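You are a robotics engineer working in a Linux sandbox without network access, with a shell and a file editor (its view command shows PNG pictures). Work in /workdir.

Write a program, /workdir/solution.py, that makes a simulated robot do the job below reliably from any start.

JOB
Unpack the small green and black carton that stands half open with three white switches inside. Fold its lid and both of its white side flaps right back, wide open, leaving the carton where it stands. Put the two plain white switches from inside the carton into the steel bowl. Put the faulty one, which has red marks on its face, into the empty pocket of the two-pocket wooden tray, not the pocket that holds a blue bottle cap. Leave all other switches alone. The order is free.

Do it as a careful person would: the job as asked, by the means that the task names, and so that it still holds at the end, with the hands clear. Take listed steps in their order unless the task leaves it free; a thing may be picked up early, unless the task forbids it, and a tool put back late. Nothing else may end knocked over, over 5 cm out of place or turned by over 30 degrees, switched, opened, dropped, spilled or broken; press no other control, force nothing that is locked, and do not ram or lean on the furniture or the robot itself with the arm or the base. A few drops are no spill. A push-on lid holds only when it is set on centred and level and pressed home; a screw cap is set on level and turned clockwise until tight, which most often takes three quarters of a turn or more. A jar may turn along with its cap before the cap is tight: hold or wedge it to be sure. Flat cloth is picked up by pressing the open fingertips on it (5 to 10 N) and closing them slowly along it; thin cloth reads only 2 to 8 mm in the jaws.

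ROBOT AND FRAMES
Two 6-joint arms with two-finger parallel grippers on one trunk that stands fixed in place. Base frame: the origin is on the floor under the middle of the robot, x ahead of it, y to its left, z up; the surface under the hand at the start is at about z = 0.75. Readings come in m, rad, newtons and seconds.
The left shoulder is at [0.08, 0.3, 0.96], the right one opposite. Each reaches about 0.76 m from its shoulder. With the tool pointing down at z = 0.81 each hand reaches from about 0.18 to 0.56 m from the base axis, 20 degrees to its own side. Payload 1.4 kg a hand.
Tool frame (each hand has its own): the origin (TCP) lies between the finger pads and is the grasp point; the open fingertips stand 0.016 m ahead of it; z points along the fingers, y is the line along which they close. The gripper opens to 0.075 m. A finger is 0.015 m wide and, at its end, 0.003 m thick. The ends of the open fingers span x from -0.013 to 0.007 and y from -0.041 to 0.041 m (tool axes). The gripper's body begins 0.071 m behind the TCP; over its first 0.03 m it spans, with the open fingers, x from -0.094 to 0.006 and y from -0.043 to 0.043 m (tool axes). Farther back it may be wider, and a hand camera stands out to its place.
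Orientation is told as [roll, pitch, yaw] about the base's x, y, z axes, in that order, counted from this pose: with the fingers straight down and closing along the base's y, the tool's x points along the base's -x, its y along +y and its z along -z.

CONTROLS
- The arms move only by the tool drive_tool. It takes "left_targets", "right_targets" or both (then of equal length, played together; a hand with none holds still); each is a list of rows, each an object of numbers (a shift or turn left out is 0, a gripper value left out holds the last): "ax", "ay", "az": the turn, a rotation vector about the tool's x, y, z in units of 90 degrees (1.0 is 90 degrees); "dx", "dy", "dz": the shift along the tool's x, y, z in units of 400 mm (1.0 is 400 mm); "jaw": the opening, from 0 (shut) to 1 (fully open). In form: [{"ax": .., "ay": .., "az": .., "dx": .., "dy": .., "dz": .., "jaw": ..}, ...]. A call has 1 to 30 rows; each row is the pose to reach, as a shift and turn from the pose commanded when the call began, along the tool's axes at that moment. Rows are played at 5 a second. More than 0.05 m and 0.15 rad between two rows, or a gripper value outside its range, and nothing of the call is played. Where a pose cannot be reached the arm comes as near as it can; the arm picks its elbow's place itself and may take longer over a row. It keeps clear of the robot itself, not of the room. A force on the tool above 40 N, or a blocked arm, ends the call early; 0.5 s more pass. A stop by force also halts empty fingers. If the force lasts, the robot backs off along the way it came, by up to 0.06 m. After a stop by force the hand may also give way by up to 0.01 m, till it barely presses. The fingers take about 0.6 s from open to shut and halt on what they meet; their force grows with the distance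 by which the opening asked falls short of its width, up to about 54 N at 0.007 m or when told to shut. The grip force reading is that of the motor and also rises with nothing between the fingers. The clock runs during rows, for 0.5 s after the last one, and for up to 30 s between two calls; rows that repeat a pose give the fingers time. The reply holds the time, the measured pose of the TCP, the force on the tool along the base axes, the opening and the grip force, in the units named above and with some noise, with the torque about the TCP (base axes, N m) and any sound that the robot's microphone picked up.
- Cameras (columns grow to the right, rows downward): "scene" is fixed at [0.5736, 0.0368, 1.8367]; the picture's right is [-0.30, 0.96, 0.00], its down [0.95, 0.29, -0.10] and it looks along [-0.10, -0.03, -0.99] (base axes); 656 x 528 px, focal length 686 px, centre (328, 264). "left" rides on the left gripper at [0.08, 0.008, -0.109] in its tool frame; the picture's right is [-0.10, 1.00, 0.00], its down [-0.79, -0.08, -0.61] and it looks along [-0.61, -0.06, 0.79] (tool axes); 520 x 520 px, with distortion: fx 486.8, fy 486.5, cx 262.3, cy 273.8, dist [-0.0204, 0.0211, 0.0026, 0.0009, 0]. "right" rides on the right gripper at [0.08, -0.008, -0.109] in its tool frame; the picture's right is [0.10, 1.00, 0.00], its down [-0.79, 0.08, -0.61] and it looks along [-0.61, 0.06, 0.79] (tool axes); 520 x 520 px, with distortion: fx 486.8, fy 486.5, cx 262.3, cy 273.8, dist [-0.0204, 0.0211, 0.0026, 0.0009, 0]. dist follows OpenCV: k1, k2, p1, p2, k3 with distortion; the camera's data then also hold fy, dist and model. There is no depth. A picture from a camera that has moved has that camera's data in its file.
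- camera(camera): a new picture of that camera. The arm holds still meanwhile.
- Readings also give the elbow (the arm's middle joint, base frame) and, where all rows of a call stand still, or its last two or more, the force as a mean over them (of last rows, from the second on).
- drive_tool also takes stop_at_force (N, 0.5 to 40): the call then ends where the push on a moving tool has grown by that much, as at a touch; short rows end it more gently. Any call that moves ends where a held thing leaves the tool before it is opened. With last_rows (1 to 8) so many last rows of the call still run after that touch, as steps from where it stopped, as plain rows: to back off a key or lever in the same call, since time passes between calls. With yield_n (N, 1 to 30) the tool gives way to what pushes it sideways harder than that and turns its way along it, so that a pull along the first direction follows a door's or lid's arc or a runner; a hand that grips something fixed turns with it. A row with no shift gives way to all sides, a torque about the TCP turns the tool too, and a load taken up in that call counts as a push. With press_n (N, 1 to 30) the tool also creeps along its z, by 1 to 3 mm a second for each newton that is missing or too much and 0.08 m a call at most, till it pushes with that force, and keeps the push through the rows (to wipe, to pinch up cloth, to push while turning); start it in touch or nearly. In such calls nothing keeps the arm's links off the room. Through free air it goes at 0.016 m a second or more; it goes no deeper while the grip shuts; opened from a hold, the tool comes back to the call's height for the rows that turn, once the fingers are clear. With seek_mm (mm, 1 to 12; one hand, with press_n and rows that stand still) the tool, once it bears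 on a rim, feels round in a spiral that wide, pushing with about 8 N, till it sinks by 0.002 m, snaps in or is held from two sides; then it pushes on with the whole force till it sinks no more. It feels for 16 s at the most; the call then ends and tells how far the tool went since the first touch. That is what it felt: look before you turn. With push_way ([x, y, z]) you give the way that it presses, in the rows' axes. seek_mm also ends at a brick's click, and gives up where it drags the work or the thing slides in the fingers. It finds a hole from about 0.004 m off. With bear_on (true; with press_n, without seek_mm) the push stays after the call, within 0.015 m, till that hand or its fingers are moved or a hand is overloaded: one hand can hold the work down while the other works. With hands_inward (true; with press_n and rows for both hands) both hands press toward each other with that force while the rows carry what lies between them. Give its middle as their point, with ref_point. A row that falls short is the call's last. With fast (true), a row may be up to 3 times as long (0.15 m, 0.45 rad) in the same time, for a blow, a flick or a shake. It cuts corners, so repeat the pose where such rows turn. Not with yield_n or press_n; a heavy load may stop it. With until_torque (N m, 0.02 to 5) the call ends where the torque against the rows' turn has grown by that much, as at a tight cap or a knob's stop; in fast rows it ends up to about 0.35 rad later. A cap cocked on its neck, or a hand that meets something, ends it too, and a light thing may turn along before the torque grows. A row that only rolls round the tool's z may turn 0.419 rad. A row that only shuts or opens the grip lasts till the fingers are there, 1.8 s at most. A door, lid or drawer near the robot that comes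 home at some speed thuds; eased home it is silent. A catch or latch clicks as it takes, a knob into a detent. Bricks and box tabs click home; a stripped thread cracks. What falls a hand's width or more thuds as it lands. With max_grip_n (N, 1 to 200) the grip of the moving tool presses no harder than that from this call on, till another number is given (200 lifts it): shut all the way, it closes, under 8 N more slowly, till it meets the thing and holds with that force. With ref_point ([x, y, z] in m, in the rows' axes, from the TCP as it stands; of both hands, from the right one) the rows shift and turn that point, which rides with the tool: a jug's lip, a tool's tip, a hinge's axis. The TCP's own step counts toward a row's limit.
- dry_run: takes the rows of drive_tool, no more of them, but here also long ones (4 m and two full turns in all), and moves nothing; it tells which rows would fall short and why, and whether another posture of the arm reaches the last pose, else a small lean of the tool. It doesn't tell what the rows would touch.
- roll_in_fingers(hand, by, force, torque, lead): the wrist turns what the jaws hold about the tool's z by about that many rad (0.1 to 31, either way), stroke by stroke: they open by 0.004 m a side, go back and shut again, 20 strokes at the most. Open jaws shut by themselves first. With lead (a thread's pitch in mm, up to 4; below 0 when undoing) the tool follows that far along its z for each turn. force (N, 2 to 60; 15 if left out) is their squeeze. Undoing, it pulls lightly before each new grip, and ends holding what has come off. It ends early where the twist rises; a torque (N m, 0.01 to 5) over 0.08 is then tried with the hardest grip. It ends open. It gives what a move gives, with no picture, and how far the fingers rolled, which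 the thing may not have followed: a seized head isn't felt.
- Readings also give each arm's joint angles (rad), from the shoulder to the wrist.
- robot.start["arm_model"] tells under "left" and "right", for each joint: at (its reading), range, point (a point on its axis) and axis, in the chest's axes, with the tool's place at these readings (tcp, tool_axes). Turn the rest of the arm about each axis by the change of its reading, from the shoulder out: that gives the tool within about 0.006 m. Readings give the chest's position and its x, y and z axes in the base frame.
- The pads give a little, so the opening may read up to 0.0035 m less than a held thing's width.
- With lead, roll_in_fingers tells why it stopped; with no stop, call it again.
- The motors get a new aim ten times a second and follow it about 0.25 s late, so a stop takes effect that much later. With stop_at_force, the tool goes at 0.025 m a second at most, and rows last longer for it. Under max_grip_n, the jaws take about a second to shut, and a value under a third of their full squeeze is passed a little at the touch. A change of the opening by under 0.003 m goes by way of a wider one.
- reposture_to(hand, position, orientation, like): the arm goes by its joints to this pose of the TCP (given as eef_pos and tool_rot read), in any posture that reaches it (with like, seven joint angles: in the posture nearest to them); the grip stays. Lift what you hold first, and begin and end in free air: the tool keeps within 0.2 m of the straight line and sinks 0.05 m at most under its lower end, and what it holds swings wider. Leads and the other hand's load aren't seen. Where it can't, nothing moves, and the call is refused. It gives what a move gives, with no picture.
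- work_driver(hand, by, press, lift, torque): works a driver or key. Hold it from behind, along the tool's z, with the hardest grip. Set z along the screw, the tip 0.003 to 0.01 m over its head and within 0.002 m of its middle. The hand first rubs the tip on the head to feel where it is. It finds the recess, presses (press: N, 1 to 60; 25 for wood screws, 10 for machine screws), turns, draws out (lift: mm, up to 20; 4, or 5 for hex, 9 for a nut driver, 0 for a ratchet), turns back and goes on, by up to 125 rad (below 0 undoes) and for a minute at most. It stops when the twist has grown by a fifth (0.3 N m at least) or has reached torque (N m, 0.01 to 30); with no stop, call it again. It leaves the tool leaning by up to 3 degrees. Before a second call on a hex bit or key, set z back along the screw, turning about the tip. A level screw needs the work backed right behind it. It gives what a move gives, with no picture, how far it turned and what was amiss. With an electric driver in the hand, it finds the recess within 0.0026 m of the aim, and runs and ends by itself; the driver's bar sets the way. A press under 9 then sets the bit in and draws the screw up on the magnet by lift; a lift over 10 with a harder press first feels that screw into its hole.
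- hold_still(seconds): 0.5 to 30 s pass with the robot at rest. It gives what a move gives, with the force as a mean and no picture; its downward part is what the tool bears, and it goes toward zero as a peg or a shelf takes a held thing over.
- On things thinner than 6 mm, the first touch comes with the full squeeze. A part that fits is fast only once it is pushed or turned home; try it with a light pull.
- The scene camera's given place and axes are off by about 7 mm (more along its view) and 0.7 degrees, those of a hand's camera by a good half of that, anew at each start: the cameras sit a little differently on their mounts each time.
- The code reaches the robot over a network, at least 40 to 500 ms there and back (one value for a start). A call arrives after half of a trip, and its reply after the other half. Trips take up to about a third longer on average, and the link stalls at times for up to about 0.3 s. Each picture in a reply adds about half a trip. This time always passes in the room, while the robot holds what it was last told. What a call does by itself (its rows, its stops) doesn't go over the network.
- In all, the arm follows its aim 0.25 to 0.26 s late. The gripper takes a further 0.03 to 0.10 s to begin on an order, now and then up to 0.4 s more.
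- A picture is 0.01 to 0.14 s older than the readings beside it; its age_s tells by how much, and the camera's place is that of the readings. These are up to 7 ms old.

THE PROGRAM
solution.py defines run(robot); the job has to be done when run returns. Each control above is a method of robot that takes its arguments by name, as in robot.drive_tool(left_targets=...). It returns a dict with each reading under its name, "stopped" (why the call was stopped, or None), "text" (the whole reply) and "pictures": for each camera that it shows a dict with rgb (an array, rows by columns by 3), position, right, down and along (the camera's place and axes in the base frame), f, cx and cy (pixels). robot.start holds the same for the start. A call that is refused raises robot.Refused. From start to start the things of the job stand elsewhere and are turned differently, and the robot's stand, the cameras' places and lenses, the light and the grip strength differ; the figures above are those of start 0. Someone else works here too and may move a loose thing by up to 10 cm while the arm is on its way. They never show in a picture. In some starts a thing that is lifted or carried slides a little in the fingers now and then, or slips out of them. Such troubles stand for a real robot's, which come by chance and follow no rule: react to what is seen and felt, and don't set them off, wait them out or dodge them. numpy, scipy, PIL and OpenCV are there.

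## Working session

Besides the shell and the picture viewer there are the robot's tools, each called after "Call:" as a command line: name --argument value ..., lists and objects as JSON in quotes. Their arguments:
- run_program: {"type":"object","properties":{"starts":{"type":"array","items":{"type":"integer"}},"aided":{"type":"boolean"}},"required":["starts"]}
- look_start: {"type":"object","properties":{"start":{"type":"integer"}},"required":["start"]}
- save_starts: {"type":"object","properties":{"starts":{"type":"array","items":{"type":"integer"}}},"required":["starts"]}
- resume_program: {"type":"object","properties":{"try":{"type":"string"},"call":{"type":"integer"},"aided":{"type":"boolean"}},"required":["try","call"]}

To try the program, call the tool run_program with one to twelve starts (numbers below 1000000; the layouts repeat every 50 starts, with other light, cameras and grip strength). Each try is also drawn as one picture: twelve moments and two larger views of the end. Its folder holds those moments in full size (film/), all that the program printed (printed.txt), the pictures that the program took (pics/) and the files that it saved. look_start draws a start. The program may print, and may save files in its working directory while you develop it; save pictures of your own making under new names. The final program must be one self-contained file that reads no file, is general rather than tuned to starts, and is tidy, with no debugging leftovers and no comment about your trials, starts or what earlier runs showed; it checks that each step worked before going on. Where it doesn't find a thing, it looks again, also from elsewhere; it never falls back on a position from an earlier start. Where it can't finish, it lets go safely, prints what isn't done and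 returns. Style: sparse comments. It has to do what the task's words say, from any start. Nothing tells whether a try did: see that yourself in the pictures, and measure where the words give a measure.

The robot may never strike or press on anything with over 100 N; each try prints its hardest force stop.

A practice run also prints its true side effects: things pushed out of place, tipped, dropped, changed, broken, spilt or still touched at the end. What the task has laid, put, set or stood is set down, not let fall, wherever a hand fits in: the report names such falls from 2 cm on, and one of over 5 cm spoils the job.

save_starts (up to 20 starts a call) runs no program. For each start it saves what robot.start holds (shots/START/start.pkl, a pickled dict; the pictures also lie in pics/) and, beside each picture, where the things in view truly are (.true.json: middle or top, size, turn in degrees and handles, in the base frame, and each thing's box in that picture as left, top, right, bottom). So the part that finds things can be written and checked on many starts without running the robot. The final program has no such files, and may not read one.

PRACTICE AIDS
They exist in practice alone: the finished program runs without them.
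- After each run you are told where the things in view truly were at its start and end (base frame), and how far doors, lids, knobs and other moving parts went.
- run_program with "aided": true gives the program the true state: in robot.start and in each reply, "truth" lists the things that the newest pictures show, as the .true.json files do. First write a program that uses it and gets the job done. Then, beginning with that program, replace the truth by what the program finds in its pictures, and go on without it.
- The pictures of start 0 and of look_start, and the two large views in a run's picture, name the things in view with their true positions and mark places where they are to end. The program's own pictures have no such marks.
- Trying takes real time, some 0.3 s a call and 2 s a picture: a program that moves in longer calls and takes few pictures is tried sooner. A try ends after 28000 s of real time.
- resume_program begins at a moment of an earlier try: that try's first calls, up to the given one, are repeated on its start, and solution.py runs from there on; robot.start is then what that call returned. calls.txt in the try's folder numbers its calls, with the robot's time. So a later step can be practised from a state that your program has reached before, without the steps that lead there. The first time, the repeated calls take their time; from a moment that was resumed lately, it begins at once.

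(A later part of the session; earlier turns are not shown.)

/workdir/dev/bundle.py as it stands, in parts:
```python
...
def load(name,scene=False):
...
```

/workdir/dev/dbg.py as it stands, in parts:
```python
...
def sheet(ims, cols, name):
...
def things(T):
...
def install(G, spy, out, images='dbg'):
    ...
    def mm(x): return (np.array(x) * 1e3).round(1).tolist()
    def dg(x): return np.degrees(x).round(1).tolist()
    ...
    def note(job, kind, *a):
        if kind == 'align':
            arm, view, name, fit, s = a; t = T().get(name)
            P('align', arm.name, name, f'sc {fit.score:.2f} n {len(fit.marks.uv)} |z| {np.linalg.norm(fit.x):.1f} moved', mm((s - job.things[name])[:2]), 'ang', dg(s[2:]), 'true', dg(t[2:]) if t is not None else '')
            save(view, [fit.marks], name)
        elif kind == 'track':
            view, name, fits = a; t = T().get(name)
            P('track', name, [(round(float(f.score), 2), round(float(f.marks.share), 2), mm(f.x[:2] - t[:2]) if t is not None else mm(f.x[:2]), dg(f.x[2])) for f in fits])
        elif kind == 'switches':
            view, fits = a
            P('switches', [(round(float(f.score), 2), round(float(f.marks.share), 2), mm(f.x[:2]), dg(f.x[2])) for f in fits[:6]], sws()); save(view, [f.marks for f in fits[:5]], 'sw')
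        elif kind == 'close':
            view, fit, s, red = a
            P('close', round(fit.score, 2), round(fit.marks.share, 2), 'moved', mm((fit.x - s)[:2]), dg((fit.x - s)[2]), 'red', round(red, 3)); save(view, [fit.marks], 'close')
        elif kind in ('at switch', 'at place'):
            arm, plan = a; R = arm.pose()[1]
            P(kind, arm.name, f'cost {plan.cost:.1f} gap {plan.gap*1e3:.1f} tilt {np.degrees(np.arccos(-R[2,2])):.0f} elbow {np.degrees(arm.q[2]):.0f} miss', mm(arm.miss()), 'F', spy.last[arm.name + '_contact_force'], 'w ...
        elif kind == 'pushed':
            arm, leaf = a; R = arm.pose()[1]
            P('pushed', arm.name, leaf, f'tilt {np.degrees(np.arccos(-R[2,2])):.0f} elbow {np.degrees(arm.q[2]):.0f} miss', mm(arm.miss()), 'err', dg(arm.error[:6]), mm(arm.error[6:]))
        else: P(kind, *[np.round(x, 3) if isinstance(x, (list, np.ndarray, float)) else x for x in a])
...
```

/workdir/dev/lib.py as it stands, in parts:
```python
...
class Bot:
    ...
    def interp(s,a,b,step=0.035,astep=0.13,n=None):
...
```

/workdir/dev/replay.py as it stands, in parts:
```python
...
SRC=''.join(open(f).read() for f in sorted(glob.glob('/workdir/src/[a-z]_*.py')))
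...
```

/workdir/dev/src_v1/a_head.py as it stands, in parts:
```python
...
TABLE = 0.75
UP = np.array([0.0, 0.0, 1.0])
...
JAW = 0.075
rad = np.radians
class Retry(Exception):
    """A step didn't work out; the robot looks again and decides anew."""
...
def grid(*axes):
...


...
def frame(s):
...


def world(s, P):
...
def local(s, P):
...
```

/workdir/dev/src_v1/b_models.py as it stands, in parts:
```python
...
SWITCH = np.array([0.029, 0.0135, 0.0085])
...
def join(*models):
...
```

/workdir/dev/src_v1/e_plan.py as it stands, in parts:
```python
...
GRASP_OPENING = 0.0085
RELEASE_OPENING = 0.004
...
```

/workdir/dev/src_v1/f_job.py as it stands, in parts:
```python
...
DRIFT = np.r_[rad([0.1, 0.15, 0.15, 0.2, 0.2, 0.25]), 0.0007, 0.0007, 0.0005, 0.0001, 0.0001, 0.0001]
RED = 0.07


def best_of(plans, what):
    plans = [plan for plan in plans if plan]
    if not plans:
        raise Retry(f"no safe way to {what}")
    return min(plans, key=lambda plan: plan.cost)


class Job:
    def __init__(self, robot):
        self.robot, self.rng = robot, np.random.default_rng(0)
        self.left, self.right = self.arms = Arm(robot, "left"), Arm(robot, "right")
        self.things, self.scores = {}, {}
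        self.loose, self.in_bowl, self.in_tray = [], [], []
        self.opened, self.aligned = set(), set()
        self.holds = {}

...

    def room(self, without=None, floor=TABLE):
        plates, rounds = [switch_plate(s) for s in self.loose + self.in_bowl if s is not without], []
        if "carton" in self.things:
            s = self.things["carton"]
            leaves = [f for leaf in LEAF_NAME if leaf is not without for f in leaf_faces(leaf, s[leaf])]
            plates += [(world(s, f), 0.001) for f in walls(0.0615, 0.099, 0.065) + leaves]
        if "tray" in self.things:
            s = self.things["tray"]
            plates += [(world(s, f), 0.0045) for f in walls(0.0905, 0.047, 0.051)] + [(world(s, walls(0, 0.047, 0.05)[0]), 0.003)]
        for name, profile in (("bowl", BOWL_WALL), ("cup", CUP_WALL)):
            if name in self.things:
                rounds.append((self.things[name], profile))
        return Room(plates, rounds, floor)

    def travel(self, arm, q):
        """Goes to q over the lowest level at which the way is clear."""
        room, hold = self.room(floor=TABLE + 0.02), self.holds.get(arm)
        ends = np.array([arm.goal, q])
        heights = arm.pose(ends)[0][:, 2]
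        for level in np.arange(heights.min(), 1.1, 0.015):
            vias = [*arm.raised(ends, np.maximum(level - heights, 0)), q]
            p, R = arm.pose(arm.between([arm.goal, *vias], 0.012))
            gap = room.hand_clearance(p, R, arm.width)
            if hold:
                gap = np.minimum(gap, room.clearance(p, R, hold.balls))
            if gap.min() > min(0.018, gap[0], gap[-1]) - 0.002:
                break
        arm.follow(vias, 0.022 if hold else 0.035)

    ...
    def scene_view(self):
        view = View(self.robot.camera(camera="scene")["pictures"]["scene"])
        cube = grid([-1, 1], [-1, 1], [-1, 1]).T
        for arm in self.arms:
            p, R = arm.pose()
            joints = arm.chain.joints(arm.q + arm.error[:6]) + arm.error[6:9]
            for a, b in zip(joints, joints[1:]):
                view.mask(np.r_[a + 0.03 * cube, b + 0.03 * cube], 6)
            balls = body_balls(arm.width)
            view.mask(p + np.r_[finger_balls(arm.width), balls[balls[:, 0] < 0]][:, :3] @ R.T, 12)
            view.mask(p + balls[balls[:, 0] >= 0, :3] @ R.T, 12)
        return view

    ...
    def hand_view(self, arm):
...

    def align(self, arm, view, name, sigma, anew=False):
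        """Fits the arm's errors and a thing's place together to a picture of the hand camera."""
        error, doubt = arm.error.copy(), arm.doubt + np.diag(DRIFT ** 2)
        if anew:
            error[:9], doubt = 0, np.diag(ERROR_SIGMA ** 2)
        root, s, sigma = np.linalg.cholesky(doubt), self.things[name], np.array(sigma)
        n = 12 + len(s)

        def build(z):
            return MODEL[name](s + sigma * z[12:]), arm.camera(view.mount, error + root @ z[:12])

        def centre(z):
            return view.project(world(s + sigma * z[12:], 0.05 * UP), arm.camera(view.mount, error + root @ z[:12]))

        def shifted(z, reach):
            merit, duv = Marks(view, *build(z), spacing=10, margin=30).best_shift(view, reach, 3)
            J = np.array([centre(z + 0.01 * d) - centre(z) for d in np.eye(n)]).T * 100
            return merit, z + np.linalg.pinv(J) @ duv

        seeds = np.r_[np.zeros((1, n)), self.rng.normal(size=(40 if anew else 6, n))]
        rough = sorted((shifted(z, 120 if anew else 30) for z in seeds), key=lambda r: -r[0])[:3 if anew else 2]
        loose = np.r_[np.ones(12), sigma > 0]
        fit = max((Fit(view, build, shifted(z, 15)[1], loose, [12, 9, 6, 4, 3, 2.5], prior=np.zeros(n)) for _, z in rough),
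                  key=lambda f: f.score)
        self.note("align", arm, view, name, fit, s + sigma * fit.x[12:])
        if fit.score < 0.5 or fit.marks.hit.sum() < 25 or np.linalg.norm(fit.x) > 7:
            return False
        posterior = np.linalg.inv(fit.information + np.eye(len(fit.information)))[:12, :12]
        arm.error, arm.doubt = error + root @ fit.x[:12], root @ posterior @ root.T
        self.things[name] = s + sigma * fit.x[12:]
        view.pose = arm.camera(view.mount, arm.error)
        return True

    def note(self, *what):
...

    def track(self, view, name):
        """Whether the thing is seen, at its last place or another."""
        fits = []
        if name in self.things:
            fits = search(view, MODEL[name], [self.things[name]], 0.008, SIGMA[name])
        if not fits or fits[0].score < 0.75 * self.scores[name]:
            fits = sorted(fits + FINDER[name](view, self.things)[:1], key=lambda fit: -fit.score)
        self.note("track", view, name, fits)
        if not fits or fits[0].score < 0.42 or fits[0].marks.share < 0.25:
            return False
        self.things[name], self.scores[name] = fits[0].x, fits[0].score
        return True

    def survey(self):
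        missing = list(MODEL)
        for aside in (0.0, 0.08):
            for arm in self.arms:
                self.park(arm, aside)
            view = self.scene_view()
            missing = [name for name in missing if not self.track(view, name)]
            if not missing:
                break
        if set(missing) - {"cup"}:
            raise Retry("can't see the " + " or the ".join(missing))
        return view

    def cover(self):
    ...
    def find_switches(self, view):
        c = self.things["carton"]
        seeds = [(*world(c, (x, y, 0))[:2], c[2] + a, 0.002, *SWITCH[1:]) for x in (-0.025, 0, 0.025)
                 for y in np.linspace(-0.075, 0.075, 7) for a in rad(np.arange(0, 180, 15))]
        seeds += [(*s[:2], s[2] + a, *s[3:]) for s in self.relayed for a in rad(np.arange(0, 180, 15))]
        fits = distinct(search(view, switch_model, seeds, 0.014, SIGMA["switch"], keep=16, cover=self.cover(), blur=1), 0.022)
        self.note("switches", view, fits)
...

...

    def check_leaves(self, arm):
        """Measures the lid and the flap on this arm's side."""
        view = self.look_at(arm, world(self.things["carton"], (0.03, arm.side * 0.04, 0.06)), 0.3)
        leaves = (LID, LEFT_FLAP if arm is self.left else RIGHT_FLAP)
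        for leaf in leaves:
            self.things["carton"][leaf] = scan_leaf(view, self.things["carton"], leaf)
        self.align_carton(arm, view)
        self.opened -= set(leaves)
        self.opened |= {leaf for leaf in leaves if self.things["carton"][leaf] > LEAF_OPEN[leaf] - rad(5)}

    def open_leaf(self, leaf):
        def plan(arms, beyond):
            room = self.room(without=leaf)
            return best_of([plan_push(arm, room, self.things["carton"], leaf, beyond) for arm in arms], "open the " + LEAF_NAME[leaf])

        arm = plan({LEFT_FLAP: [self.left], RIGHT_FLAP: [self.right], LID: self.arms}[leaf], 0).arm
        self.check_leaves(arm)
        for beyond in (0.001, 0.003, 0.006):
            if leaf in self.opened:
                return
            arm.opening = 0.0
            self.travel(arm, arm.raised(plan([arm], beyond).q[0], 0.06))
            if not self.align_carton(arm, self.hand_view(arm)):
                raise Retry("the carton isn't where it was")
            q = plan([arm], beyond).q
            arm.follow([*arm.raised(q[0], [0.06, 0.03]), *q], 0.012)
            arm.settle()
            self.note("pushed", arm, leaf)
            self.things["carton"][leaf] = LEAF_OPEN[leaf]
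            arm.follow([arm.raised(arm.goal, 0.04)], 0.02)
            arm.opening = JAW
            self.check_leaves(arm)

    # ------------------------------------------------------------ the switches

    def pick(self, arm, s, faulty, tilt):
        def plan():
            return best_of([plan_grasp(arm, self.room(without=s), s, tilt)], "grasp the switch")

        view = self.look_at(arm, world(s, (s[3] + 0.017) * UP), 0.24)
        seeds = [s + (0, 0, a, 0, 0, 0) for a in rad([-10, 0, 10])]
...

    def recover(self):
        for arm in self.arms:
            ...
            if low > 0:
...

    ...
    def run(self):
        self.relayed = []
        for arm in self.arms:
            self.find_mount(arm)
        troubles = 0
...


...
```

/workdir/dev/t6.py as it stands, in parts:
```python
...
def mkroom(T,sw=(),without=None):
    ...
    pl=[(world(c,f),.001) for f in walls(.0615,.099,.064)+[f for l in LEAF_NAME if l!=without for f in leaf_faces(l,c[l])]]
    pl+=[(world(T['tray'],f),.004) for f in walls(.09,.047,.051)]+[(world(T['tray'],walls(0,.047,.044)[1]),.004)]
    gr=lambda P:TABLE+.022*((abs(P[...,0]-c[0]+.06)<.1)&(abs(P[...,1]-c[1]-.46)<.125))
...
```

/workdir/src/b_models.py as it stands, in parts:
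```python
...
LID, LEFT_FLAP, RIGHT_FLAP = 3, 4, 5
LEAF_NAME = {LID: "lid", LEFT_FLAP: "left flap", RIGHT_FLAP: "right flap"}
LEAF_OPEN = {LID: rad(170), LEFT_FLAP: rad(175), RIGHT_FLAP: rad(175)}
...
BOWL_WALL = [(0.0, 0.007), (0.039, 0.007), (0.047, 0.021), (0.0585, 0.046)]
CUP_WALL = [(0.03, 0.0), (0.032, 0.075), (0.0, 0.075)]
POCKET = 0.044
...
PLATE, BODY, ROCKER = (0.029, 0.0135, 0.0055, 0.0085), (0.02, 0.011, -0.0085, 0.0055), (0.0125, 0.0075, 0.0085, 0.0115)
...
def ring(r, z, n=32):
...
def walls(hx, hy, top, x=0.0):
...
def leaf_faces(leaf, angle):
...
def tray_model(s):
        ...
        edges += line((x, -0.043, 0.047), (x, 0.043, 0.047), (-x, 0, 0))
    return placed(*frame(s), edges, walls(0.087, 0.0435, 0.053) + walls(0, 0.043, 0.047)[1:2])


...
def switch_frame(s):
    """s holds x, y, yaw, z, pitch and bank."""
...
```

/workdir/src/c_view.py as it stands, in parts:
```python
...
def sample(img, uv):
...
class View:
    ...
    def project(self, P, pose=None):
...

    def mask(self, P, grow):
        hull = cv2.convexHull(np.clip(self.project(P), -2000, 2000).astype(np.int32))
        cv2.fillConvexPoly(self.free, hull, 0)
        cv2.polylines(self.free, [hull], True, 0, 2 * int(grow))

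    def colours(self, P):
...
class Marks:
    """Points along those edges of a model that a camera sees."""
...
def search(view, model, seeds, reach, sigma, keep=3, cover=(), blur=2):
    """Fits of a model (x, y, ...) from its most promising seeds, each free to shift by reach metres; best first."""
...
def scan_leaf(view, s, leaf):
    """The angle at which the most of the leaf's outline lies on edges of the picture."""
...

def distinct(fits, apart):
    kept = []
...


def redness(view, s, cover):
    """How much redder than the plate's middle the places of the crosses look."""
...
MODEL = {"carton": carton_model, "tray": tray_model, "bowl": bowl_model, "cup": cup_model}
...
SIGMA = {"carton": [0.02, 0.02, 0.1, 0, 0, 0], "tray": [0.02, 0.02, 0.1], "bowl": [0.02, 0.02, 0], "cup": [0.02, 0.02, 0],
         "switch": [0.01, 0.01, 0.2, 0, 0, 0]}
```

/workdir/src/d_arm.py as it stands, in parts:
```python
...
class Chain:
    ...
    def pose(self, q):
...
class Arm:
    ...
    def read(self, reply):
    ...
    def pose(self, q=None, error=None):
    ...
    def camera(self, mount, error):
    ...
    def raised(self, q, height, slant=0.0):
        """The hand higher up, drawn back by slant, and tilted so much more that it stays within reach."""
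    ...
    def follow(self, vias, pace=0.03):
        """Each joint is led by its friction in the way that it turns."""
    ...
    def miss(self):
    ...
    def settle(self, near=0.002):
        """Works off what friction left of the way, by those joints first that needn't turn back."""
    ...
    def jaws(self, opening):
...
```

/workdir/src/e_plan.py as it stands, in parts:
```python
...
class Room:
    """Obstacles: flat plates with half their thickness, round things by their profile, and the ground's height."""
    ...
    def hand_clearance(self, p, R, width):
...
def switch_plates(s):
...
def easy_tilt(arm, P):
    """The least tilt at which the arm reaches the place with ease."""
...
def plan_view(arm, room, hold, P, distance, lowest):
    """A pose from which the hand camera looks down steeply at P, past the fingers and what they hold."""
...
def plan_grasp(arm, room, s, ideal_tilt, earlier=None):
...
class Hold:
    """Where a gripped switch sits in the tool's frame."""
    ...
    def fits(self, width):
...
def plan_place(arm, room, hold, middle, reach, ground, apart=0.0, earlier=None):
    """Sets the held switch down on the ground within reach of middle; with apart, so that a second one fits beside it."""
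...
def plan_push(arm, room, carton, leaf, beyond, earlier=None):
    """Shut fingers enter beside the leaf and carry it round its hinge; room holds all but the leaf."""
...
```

```bash
cd /workdir; sed -i 's/walls(0, 0.043, 0.047)\[1:2\]/walls(0, 0.043, 0.047)[:1]/' src/b_models.py; sed -i 's/walls(0,.047,.044)\[1\]/walls(0,.047,.044)[0]/' dev/t6.py
python3 - <<'E'
s=open('src/c_view.py').read()
s=s.replace('''    def mask(self, P, grow):
        hull = cv2.convexHull(np.clip(self.project(P), -2000, 2000).astype(np.int32))
        cv2.fillConvexPoly(self.free, hull, 0)
        cv2.polylines(self.free, [hull], True, 0, 2 * int(grow))
''','''    def beside(self, P, grow):
        """One for the pixels that are more than grow away from the hull of the points, else zero."""
        hull = cv2.convexHull(np.clip(self.project(P), -2000, 2000).astype(np.int32))
        return cv2.polylines(cv2.fillConvexPoly(np.ones_like(self.free), hull, 0), [hull], True, 0, 2 * grow)

    def mask(self, P, grow):
        self.free *= self.beside(P, grow)
''')
s=s.replace('''def distinct(fits, apart):''','''def find_ground(view, things):
    """The ground's height under points: whatever is brighter than the table, and not known, is some low thing on it."""
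    cell, corner = 0.005, np.array([0.1, -0.7])
    uv = view.project(np.c_[corner + cell * grid(range(180), range(280)).T, np.full(180 * 280, TABLE)].reshape(180, 280, 3))
    unknown = view.free.copy()
    for name, s in things.items():
        P = MODEL[name](s)[0][:, 0]
        unknown *= view.beside(np.r_[P, P * [1, 1, 0] + TABLE * UP], 4)
    wood = np.median(sample(view.tone, view.project(world(things["carton"], ring(0.19, 0.0, 60)))))
    bright = (sample(unknown * (view.tone > wood + 0.45), uv) > 0.5).astype(np.uint8)
    bright = cv2.dilate(cv2.erode(bright, np.ones((5, 5), np.uint8)), np.ones((9, 9), np.uint8))

    def ground(P):
        i = np.clip(((P[..., :2] - corner) / cell + 0.5).astype(int), 0, np.array(bright.shape) - 1)
        return TABLE + 0.022 * bright[i[..., 0], i[..., 1]]
    return ground


def distinct(fits, apart):''')
open('src/c_view.py','w').write(s)

s=open('src/f_job.py').read()
s=s.replace('''    plans = [plan for plan in plans if plan]
''','''    plans = [plan for plan in plans if plan.safe]
''')
s=s.replace('''        self.loose, self.in_bowl, self.in_tray = [], [], []
''','''        self.ground = lambda P: TABLE
        self.loose, self.relayed, self.in_bowl, self.in_tray = [], [], [], []
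''').replace('''        self.relayed = []
        for arm in self.arms:
            self.find_mount''','''        for arm in self.arms:
            self.find_mount''')
a=s.index('    def room(self'); b=s.index('    def travel')
s=s[:a]+'''    def room(self, without=None):
        plates = [plate for s in self.loose + self.in_bowl if s is not without for plate in switch_plates(s)]
        if "carton" in self.things:
            s = self.things["carton"]
            leaves = [f for leaf in LEAF_NAME if leaf is not without for f in leaf_faces(leaf, s[leaf])]
            plates += [(world(s, f), 0.001) for f in walls(0.0615, 0.099, 0.064) + leaves]
        if "tray" in self.things:
            plates += [(world(self.things["tray"], f), 0.004) for f in walls(0.09, 0.047, 0.051) + walls(0, 0.047, 0.044)[:1]]
        rounds = [(self.things[name], wall) for name, wall in (("bowl", BOWL_WALL), ("cup", CUP_WALL)) if name in self.things]
        return Room(plates, rounds, self.ground)

'''+s[b:]
s=s.replace("self.room(floor=TABLE + 0.02), self.holds","self.room(), self.holds")
s=s.replace('''            gap = room.hand_clearance(p, R, arm.width)
''','''            gap = np.minimum(room.hand_clearance(p, R, arm.width), p[:, 2] - TABLE - 0.05)
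''')
s=s.replace('''        seeds = np.r_[np.zeros((1, n)), self.rng''','''        if not anew and len(Marks(view, *build(np.zeros(n))).uv) < 35:
            return True
        seeds = np.r_[np.zeros((1, n)), self.rng''')
s=s.replace('''    def align(self, arm, view, name, sigma, anew=False):
        """Fits the arm's errors and a thing's place together to a picture of the hand camera."""''','''    def align(self, arm, view, name, anew=False):
        """Fits the arm's errors and a thing's place together to a picture of the hand camera."""''')
s=s.replace("self.things[name], np.array(sigma)","self.things[name], np.array(PLAY[name])")
s=s.replace('''RED = 0.07
''','''PLAY = {"carton": [0.0015, 0.0015, 0.012, 0.07, 0.07, 0.07], "tray": [0.002, 0.002, 0.015], "bowl": [0.002, 0.002, 0]}
RED = 0.07
''')
s=s.replace('''            return True
        seeds = np.r_[np.zeros((1, n))''','''            return
        seeds = np.r_[np.zeros((1, n))''')
a=s.index('        if fit.score < 0.5 or fit.marks.hit'); b=s.index('    def track')
s=s[:a]+'''        if fit.score < 0.55 or fit.marks.hit.sum() < 20 or np.linalg.norm(fit.x) > 7:
            self.aligned.discard(arm)
            raise Retry(f"the {arm.name} hand doesn't see the {name} where it was")
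        posterior = np.linalg.inv(fit.information + np.eye(len(fit.information)))[:12, :12]
        arm.error, arm.doubt = error + root @ fit.x[:12], root @ posterior @ root.T
        self.things[name] = after = s + sigma * fit.x[12:]
        view.pose = arm.camera(view.mount, arm.error)
        self.aligned.add(arm)
        for switch in {"carton": self.loose, "bowl": self.in_bowl, "tray": self.in_tray}[name]:
            switch[:3] = *world(after, local(s, frame(switch)[0]))[:2], switch[2] + after[2] - s[2]

    def note(self, *what):
        pass

    def look_at(self, arm, name, P, distance):
        """Brings the hand camera over P, and makes sure of the arm's errors by the thing named."""
        if arm not in self.aligned and (name != "carton" or distance < 0.3):
            self.look_at(arm, "carton", world(self.things["carton"], 0.06 * UP), 0.3)
        lowest = TABLE + (0.12 if arm in self.aligned else 0.24)
        self.travel(arm, best_of([plan_view(arm, self.room(), self.holds.get(arm), P, distance, lowest)], "take a look").q)
        view = self.hand_view(arm)
        self.align(arm, view, name, arm not in self.aligned)
        return view

'''+s[b:]
s=s.replace("fits[0].score < 0.42 or","fits[0].score < (0.3 if name == \"carton\" else 0.42) or")
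s=s.replace('''            raise Retry("can't see the " + " or the ".join(missing))
''','''            raise Retry("can't see the " + " or the ".join(missing))
        self.ground = find_ground(view, self.things)
''')
s=s.replace("c[2] + a, 0.002, *SWITCH[1:]) for x","c[2] + a, TABLE + 0.0105, 0, 0) for x")
a=s.index('    def check_leaves'); b=s.index('    def recover')
s=s[:a]+'''    def check_leaves(self, arm):
        """Measures the lid and the flap on this arm's side."""
        view = self.look_at(arm, "carton", world(self.things["carton"], (0.03, arm.side * 0.04, 0.06)), 0.3)
        leaves = (LID, LEFT_FLAP if arm is self.left else RIGHT_FLAP)
        for leaf in leaves:
            self.things["carton"][leaf] = scan_leaf(view, self.things["carton"], leaf)
        self.align(arm, view, "carton")
        self.opened -= set(leaves)
        self.opened |= {leaf for leaf in leaves if self.things["carton"][leaf] > LEAF_OPEN[leaf] - rad(4)}

    def open_leaf(self, leaf):
        def plan(arms, beyond, earlier=None):
            plans = [plan_push(arm, self.room(without=leaf), self.things["carton"], leaf, beyond, earlier) for arm in arms]
            return best_of(plans, "open the " + LEAF_NAME[leaf])

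        arm = plan({LEFT_FLAP: [self.left], RIGHT_FLAP: [self.right], LID: self.arms}[leaf], 0).arm
        self.check_leaves(arm)
        for beyond in (0.002, 0.004, 0.006):
            if leaf in self.opened:
                return
            push = plan([arm], beyond)
            arm.opening = 0.0
            self.travel(arm, arm.raised(push.q[0], 0.06))
            self.align(arm, self.hand_view(arm), "carton")
            q = plan([arm], beyond, push).q
            arm.follow([*arm.raised(q[0], [0.06, 0.03]), *q], 0.012)
            arm.settle()
            self.note("pushed", arm, leaf)
            self.things["carton"][leaf] = LEAF_OPEN[leaf]
            arm.follow([arm.raised(arm.goal, 0.04)], 0.02)
            arm.opening = JAW
            self.check_leaves(arm)

    # ------------------------------------------------------------ the switches

    def pick(self, arm, s, faulty, tilt):
        def plan(earlier=None):
            return best_of([plan_grasp(arm, self.room(without=s), s, tilt, earlier)], "grasp the switch")

        view = self.look_at(arm, "carton", switch_frame(s)[0], 0.24)
        seeds = [s + (0, 0, a, 0, 0, 0) for a in rad([-10, 0, 10])]
        fit = search(view, switch_model, seeds, 0.012, SIGMA["switch"], cover=self.cover())[0]
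        self.note("close", view, fit, s, redness(view, fit.x, self.cover()))
        if fit.score < 0.4:
            raise Retry("the switch isn't where it was")
        s[:] = fit.x
        grasp = plan()
        arm.opening = 2 * (PLATE[1] + GRASP_OPENING)
        self.travel(arm, arm.raised(grasp.q, HEIGHTS[-1]))
        self.align(arm, self.hand_view(arm), "carton")
        grasp = plan(grasp)
        way = arm.raised(grasp.q, HEIGHTS)
        arm.follow(way[::-1], 0.012)
        arm.settle()
        self.note("at switch", arm, grasp)
        arm.jaws(0.0)
        if not 0.02 < arm.width < 0.032:
            raise Retry("the fingers missed the switch")
        self.holds[arm] = Hold(s, *arm.pose(), arm.width, faulty)
        self.loose = [other for other in self.loose if other is not s]
        self.relayed = [other for other in self.relayed if np.linalg.norm(other[:2] - s[:2]) > 0.03]
        arm.follow(way[1:], 0.012)

    def middle_of(self, target):
        if target == "table":
            return world(self.things["carton"], (-0.115, 0.05, 0))
        return world(self.things[target], (POCKET * (target == "tray"), 0, 0))

    def plan_for(self, arm, target, earlier=None):
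        middle = self.middle_of(target)

        def ground(P):
            if target == "bowl":
                return TABLE + np.interp(np.linalg.norm((P - middle)[..., :2], axis=-1), *np.transpose(BOWL_WALL), right=0.1)
            return np.full(P.shape[:-1], TABLE + 0.005 * (target == "tray"))

        apart = 0.019 if target == "bowl" and not self.in_bowl else 0.0
        plan = plan_place(arm, self.room(), self.holds[arm], middle, 0.028 if target == "bowl" else 0.01, ground, apart, earlier)
        return best_of([plan], "put the switch down at the " + target)

    def check_hold(self, arm):
        if not self.holds[arm].fits(arm.width):
            raise Retry("the switch has left the fingers")

    def put(self, arm, target):
        name, hold = "carton" if target == "table" else target, self.holds[arm]
        self.check_hold(arm)
        if target != "table":
            self.look_at(arm, name, self.middle_of(target) + 0.04 * UP, 0.26)
        place = self.plan_for(arm, target)
        self.travel(arm, place.way[-1])
        self.check_hold(arm)
        self.align(arm, self.hand_view(arm), name)
        place = self.plan_for(arm, target, place)
        arm.follow(place.way[::-1], 0.01)
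        arm.settle(0.0025)
        self.note("at place", arm, place)
        self.check_hold(arm)
        if place.fall - arm.miss()[2] > max(place.fall + 0.006, 0.018):
            raise Retry(f"something is in the way at the {target}")
        arm.jaws(hold.width + 2 * RELEASE_OPENING)
        del self.holds[arm]
        {"bowl": self.in_bowl, "tray": self.in_tray, "table": self.relayed}[target].append(place.lie)
        arm.follow(place.way[1:], 0.012)
        arm.opening = JAW

    def next_switch(self, view):
        wanted = 3 - len(self.in_bowl) - len(self.in_tray)
        self.loose = self.find_switches(view)[:wanted]
        if not self.loose:
            raise Retry("can't see a switch")
        if not self.in_tray:
            red = [redness(view, s, self.cover()) for s in self.loose]
            self.note("red", red)
            s = self.loose[np.argmax(red)]
            self.pick(self.right, s, True, rad(27))
            return self.put(self.right, "tray")
        tilt = np.clip(easy_tilt(self.left, self.things["bowl"]), rad(27), rad(48))
        plans = [(plan_grasp(self.left, self.room(without=s), s, tilt), s) for s in self.loose]
        plan, s = min(plans, key=lambda pair: pair[0].cost)
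        if plan.cost < 15 and plan.gap > 0.004:
            self.pick(self.left, s, False, tilt)
            return self.put(self.left, "bowl")
        self.pick(self.right, s, False, rad(35))
        self.put(self.right, "table")

'''+s[b:]
open('src/f_job.py','w').write(s)
s=open('dev/dbg.py').read()
s=s.replace('''getattr(plan, 'info', ''), mm(plan.lie[[0, 1, 3]]) if hasattr(plan, 'lie') else '')''','''(dg(plan.x[[0, 3, 4]]), mm(plan.x[1:3]), 'fall', mm(plan.fall)) if hasattr(plan, 'lie') else '')''')
open('dev/dbg.py','w').write(s)
E
dev/build.sh dev/tail.py; export OMP_NUM_THREADS=1; (python3 dev/t6.py pgt 8 23 6 3 > /tmp/o1 & python3 dev/t6.py pgt 21 1 41 0 > /tmp/o2; wait); cat /tmp/o1 /tmp/o2
cat > /tmp/a.py <<'E'
import sys; sys.path.insert(0,'dev')
from replay import *
exec(SRC)
ims=[]
for r in ['013_start8','013_start21','013_start23','013_start39','013_start1','013_start3']:
    for o in pickle.load(open(f'/tmp/fits_{r}.pkl','rb')):
        if o['cam']=='scene': last=o
    v=View(last['pic']); v.free=last['free'].astype('f4'); th={}
    for o in pickle.load(open(f'/tmp/fits_{r}.pkl','rb')):
        if o['cam']=='scene': th[o['name']]=o['s']
    g=find_ground(v,th); uv=np.stack(np.meshgrid(np.arange(656),np.arange(528)),-1); p,R=v.pose
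    ray=np.concatenate([(uv-v.c)/v.f,np.ones((528,656,1))],-1)@R.T; P=p+ray*((TABLE-p[2])/ray[...,2:])
    im=v.rgb.copy(); m=g(P)>TABLE; im[m]=im[m]//2+np.uint8([120,0,0]); ims.append(im[::2,::2])
sheet(ims,3,'view/a.png')
E
python3 /tmp/a.py
```

```text
1263 solution.py
8 [ 0.63 -0.02] b[0.15 0.23] | l c2 g11.8 t52 e78 | r c2 g11.8 t54 e86 | l c3 g10.9 t66 e32 | r c2 g11.4 t65 e33 | r c2 g8.1 t40 e32 | l c6 g6.6 t44 e31 | l c17 g6.4 t49 e26 | r c2 g7.1 t38 e32 | r c4 g8.0 t39 e32 | r c0 g7.8 t33 e56 ypb[-1, 6, 0] [2, 0] s0.1 f2 | 3s
23 [ 0.62 -0.02] b[0.14 0.2 ] | l c2 g11.9 t46 e77 | r c2 g11.9 t59 e94 | l c2 g11.4 t65 e33 | r c1 g11.7 t65 e33 | r c1 g8.3 t38 e33 | l c4 g7.0 t40 e31 | l c11 g6.7 t47 e27 | r c1 g7.3 t35 e33 | r c3 g8.3 t37 e32 | r c0 g8.4 t33 e62 ypb[-4, 4, 0] [-1, -2] s0.0 f1 | 3s
6 [0.61 0.03] b[0.14 0.21] | l c2 g11.8 t50 e86 | r c2 g11.7 t49 e81 | l c1 g12.0 t63 e34 | r c2 g11.2 t65 e32 | r c4 g7.5 t43 e31 | l c1 g7.4 t33 e33 | l c3 g7.9 t40 e32 | r c4 g6.8 t41 e31 | r c6 g7.4 t42 e31 | r c1 g8.0 t34 e62 ypb[3, 8, 0] [0, 3] s0.1 f3 | 3s
3 [ 0.63 -0.07] b[0.03 0.24] | l c2 g12.1 t46 e65 | r c2 g11.9 t57 e92 | l c5 g10.5 t66 e30 | r c1 g11.9 t65 e34 | r c0 g8.4 t35 e33 | l c17 g2.9 t51 e26 | !l c52 g0.8 t55 e27 | r c1 g7.4 t32 e33 | r c2 g8.4 t34 e33 | r c0 g7.9 t33 e54 ypb[9, 2, -1] [3, 0] s0.4 f1 | 3s
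21 [0.51 0.03] b[0.01 0.2 ] | l c2 g11.9 t43 e108 | r c3 g11.9 t23 e79 | l c0 g13.0 t45 e46 | r c0 g12.9 t50 e35 | r c0 g8.5 t30 e48 | l c1 g7.5 t29 e71 | l c1 g7.6 t29 e54 | r c1 g7.6 t29 e57 | r c0 g8.5 t25 e37 | r c0 g8.6 t26 e86 ypb[-2, 0, 0] [1, 0] s0.0 f0 | 2s
1 [ 0.53 -0.07] b[0.12 0.31] | l c3 g11.7 t23 e66 | r c2 g11.8 t55 e116 | l c0 g12.6 t57 e34 | r c0 g14.1 t52 e54 | r c0 g8.5 t30 e67 | l c1 g7.4 t30 e34 | l c4 g7.9 t41 e32 | r c1 g7.6 t29 e72 | r c0 g8.5 t25 e59 | r c0 g9.7 t25 e80 ypb[2, 0, 0] [-1, 0] s0.1 f0 | 3s
41 [0.61 0.03] b[0.04 0.24] | l c2 g11.8 t50 e87 | r c2 g12.0 t50 e83 | l c1 g12.1 t62 e34 | r c2 g11.3 t65 e33 | r c4 g7.6 t43 e31 | l c1 g7.4 t32 e33 | l c3 g7.6 t40 e32 | r c4 g7.0 t41 e31 | r c6 g7.5 t42 e31 | r c1 g7.8 t34 e63 ypb[-10, 8, 0] [0, 0] s0.3 f3 | 3s
0 [0.51 0.02] b[0.12 0.27] | l c2 g11.9 t47 e111 | r c3 g11.8 t52 e113 | l c0 g12.7 t43 e38 | r c0 g13.1 t50 e41 | r c0 g8.5 t30 e53 | l c1 g7.5 t29 e68 | l c1 g7.6 t29 e49 | r c1 g7.6 t29 e61 | r c0 g8.5 t25 e43 | r c0 g8.0 t26 e87 ypb[-4, 0, 1] [0, -1] s0.1 f1 | 3s
```

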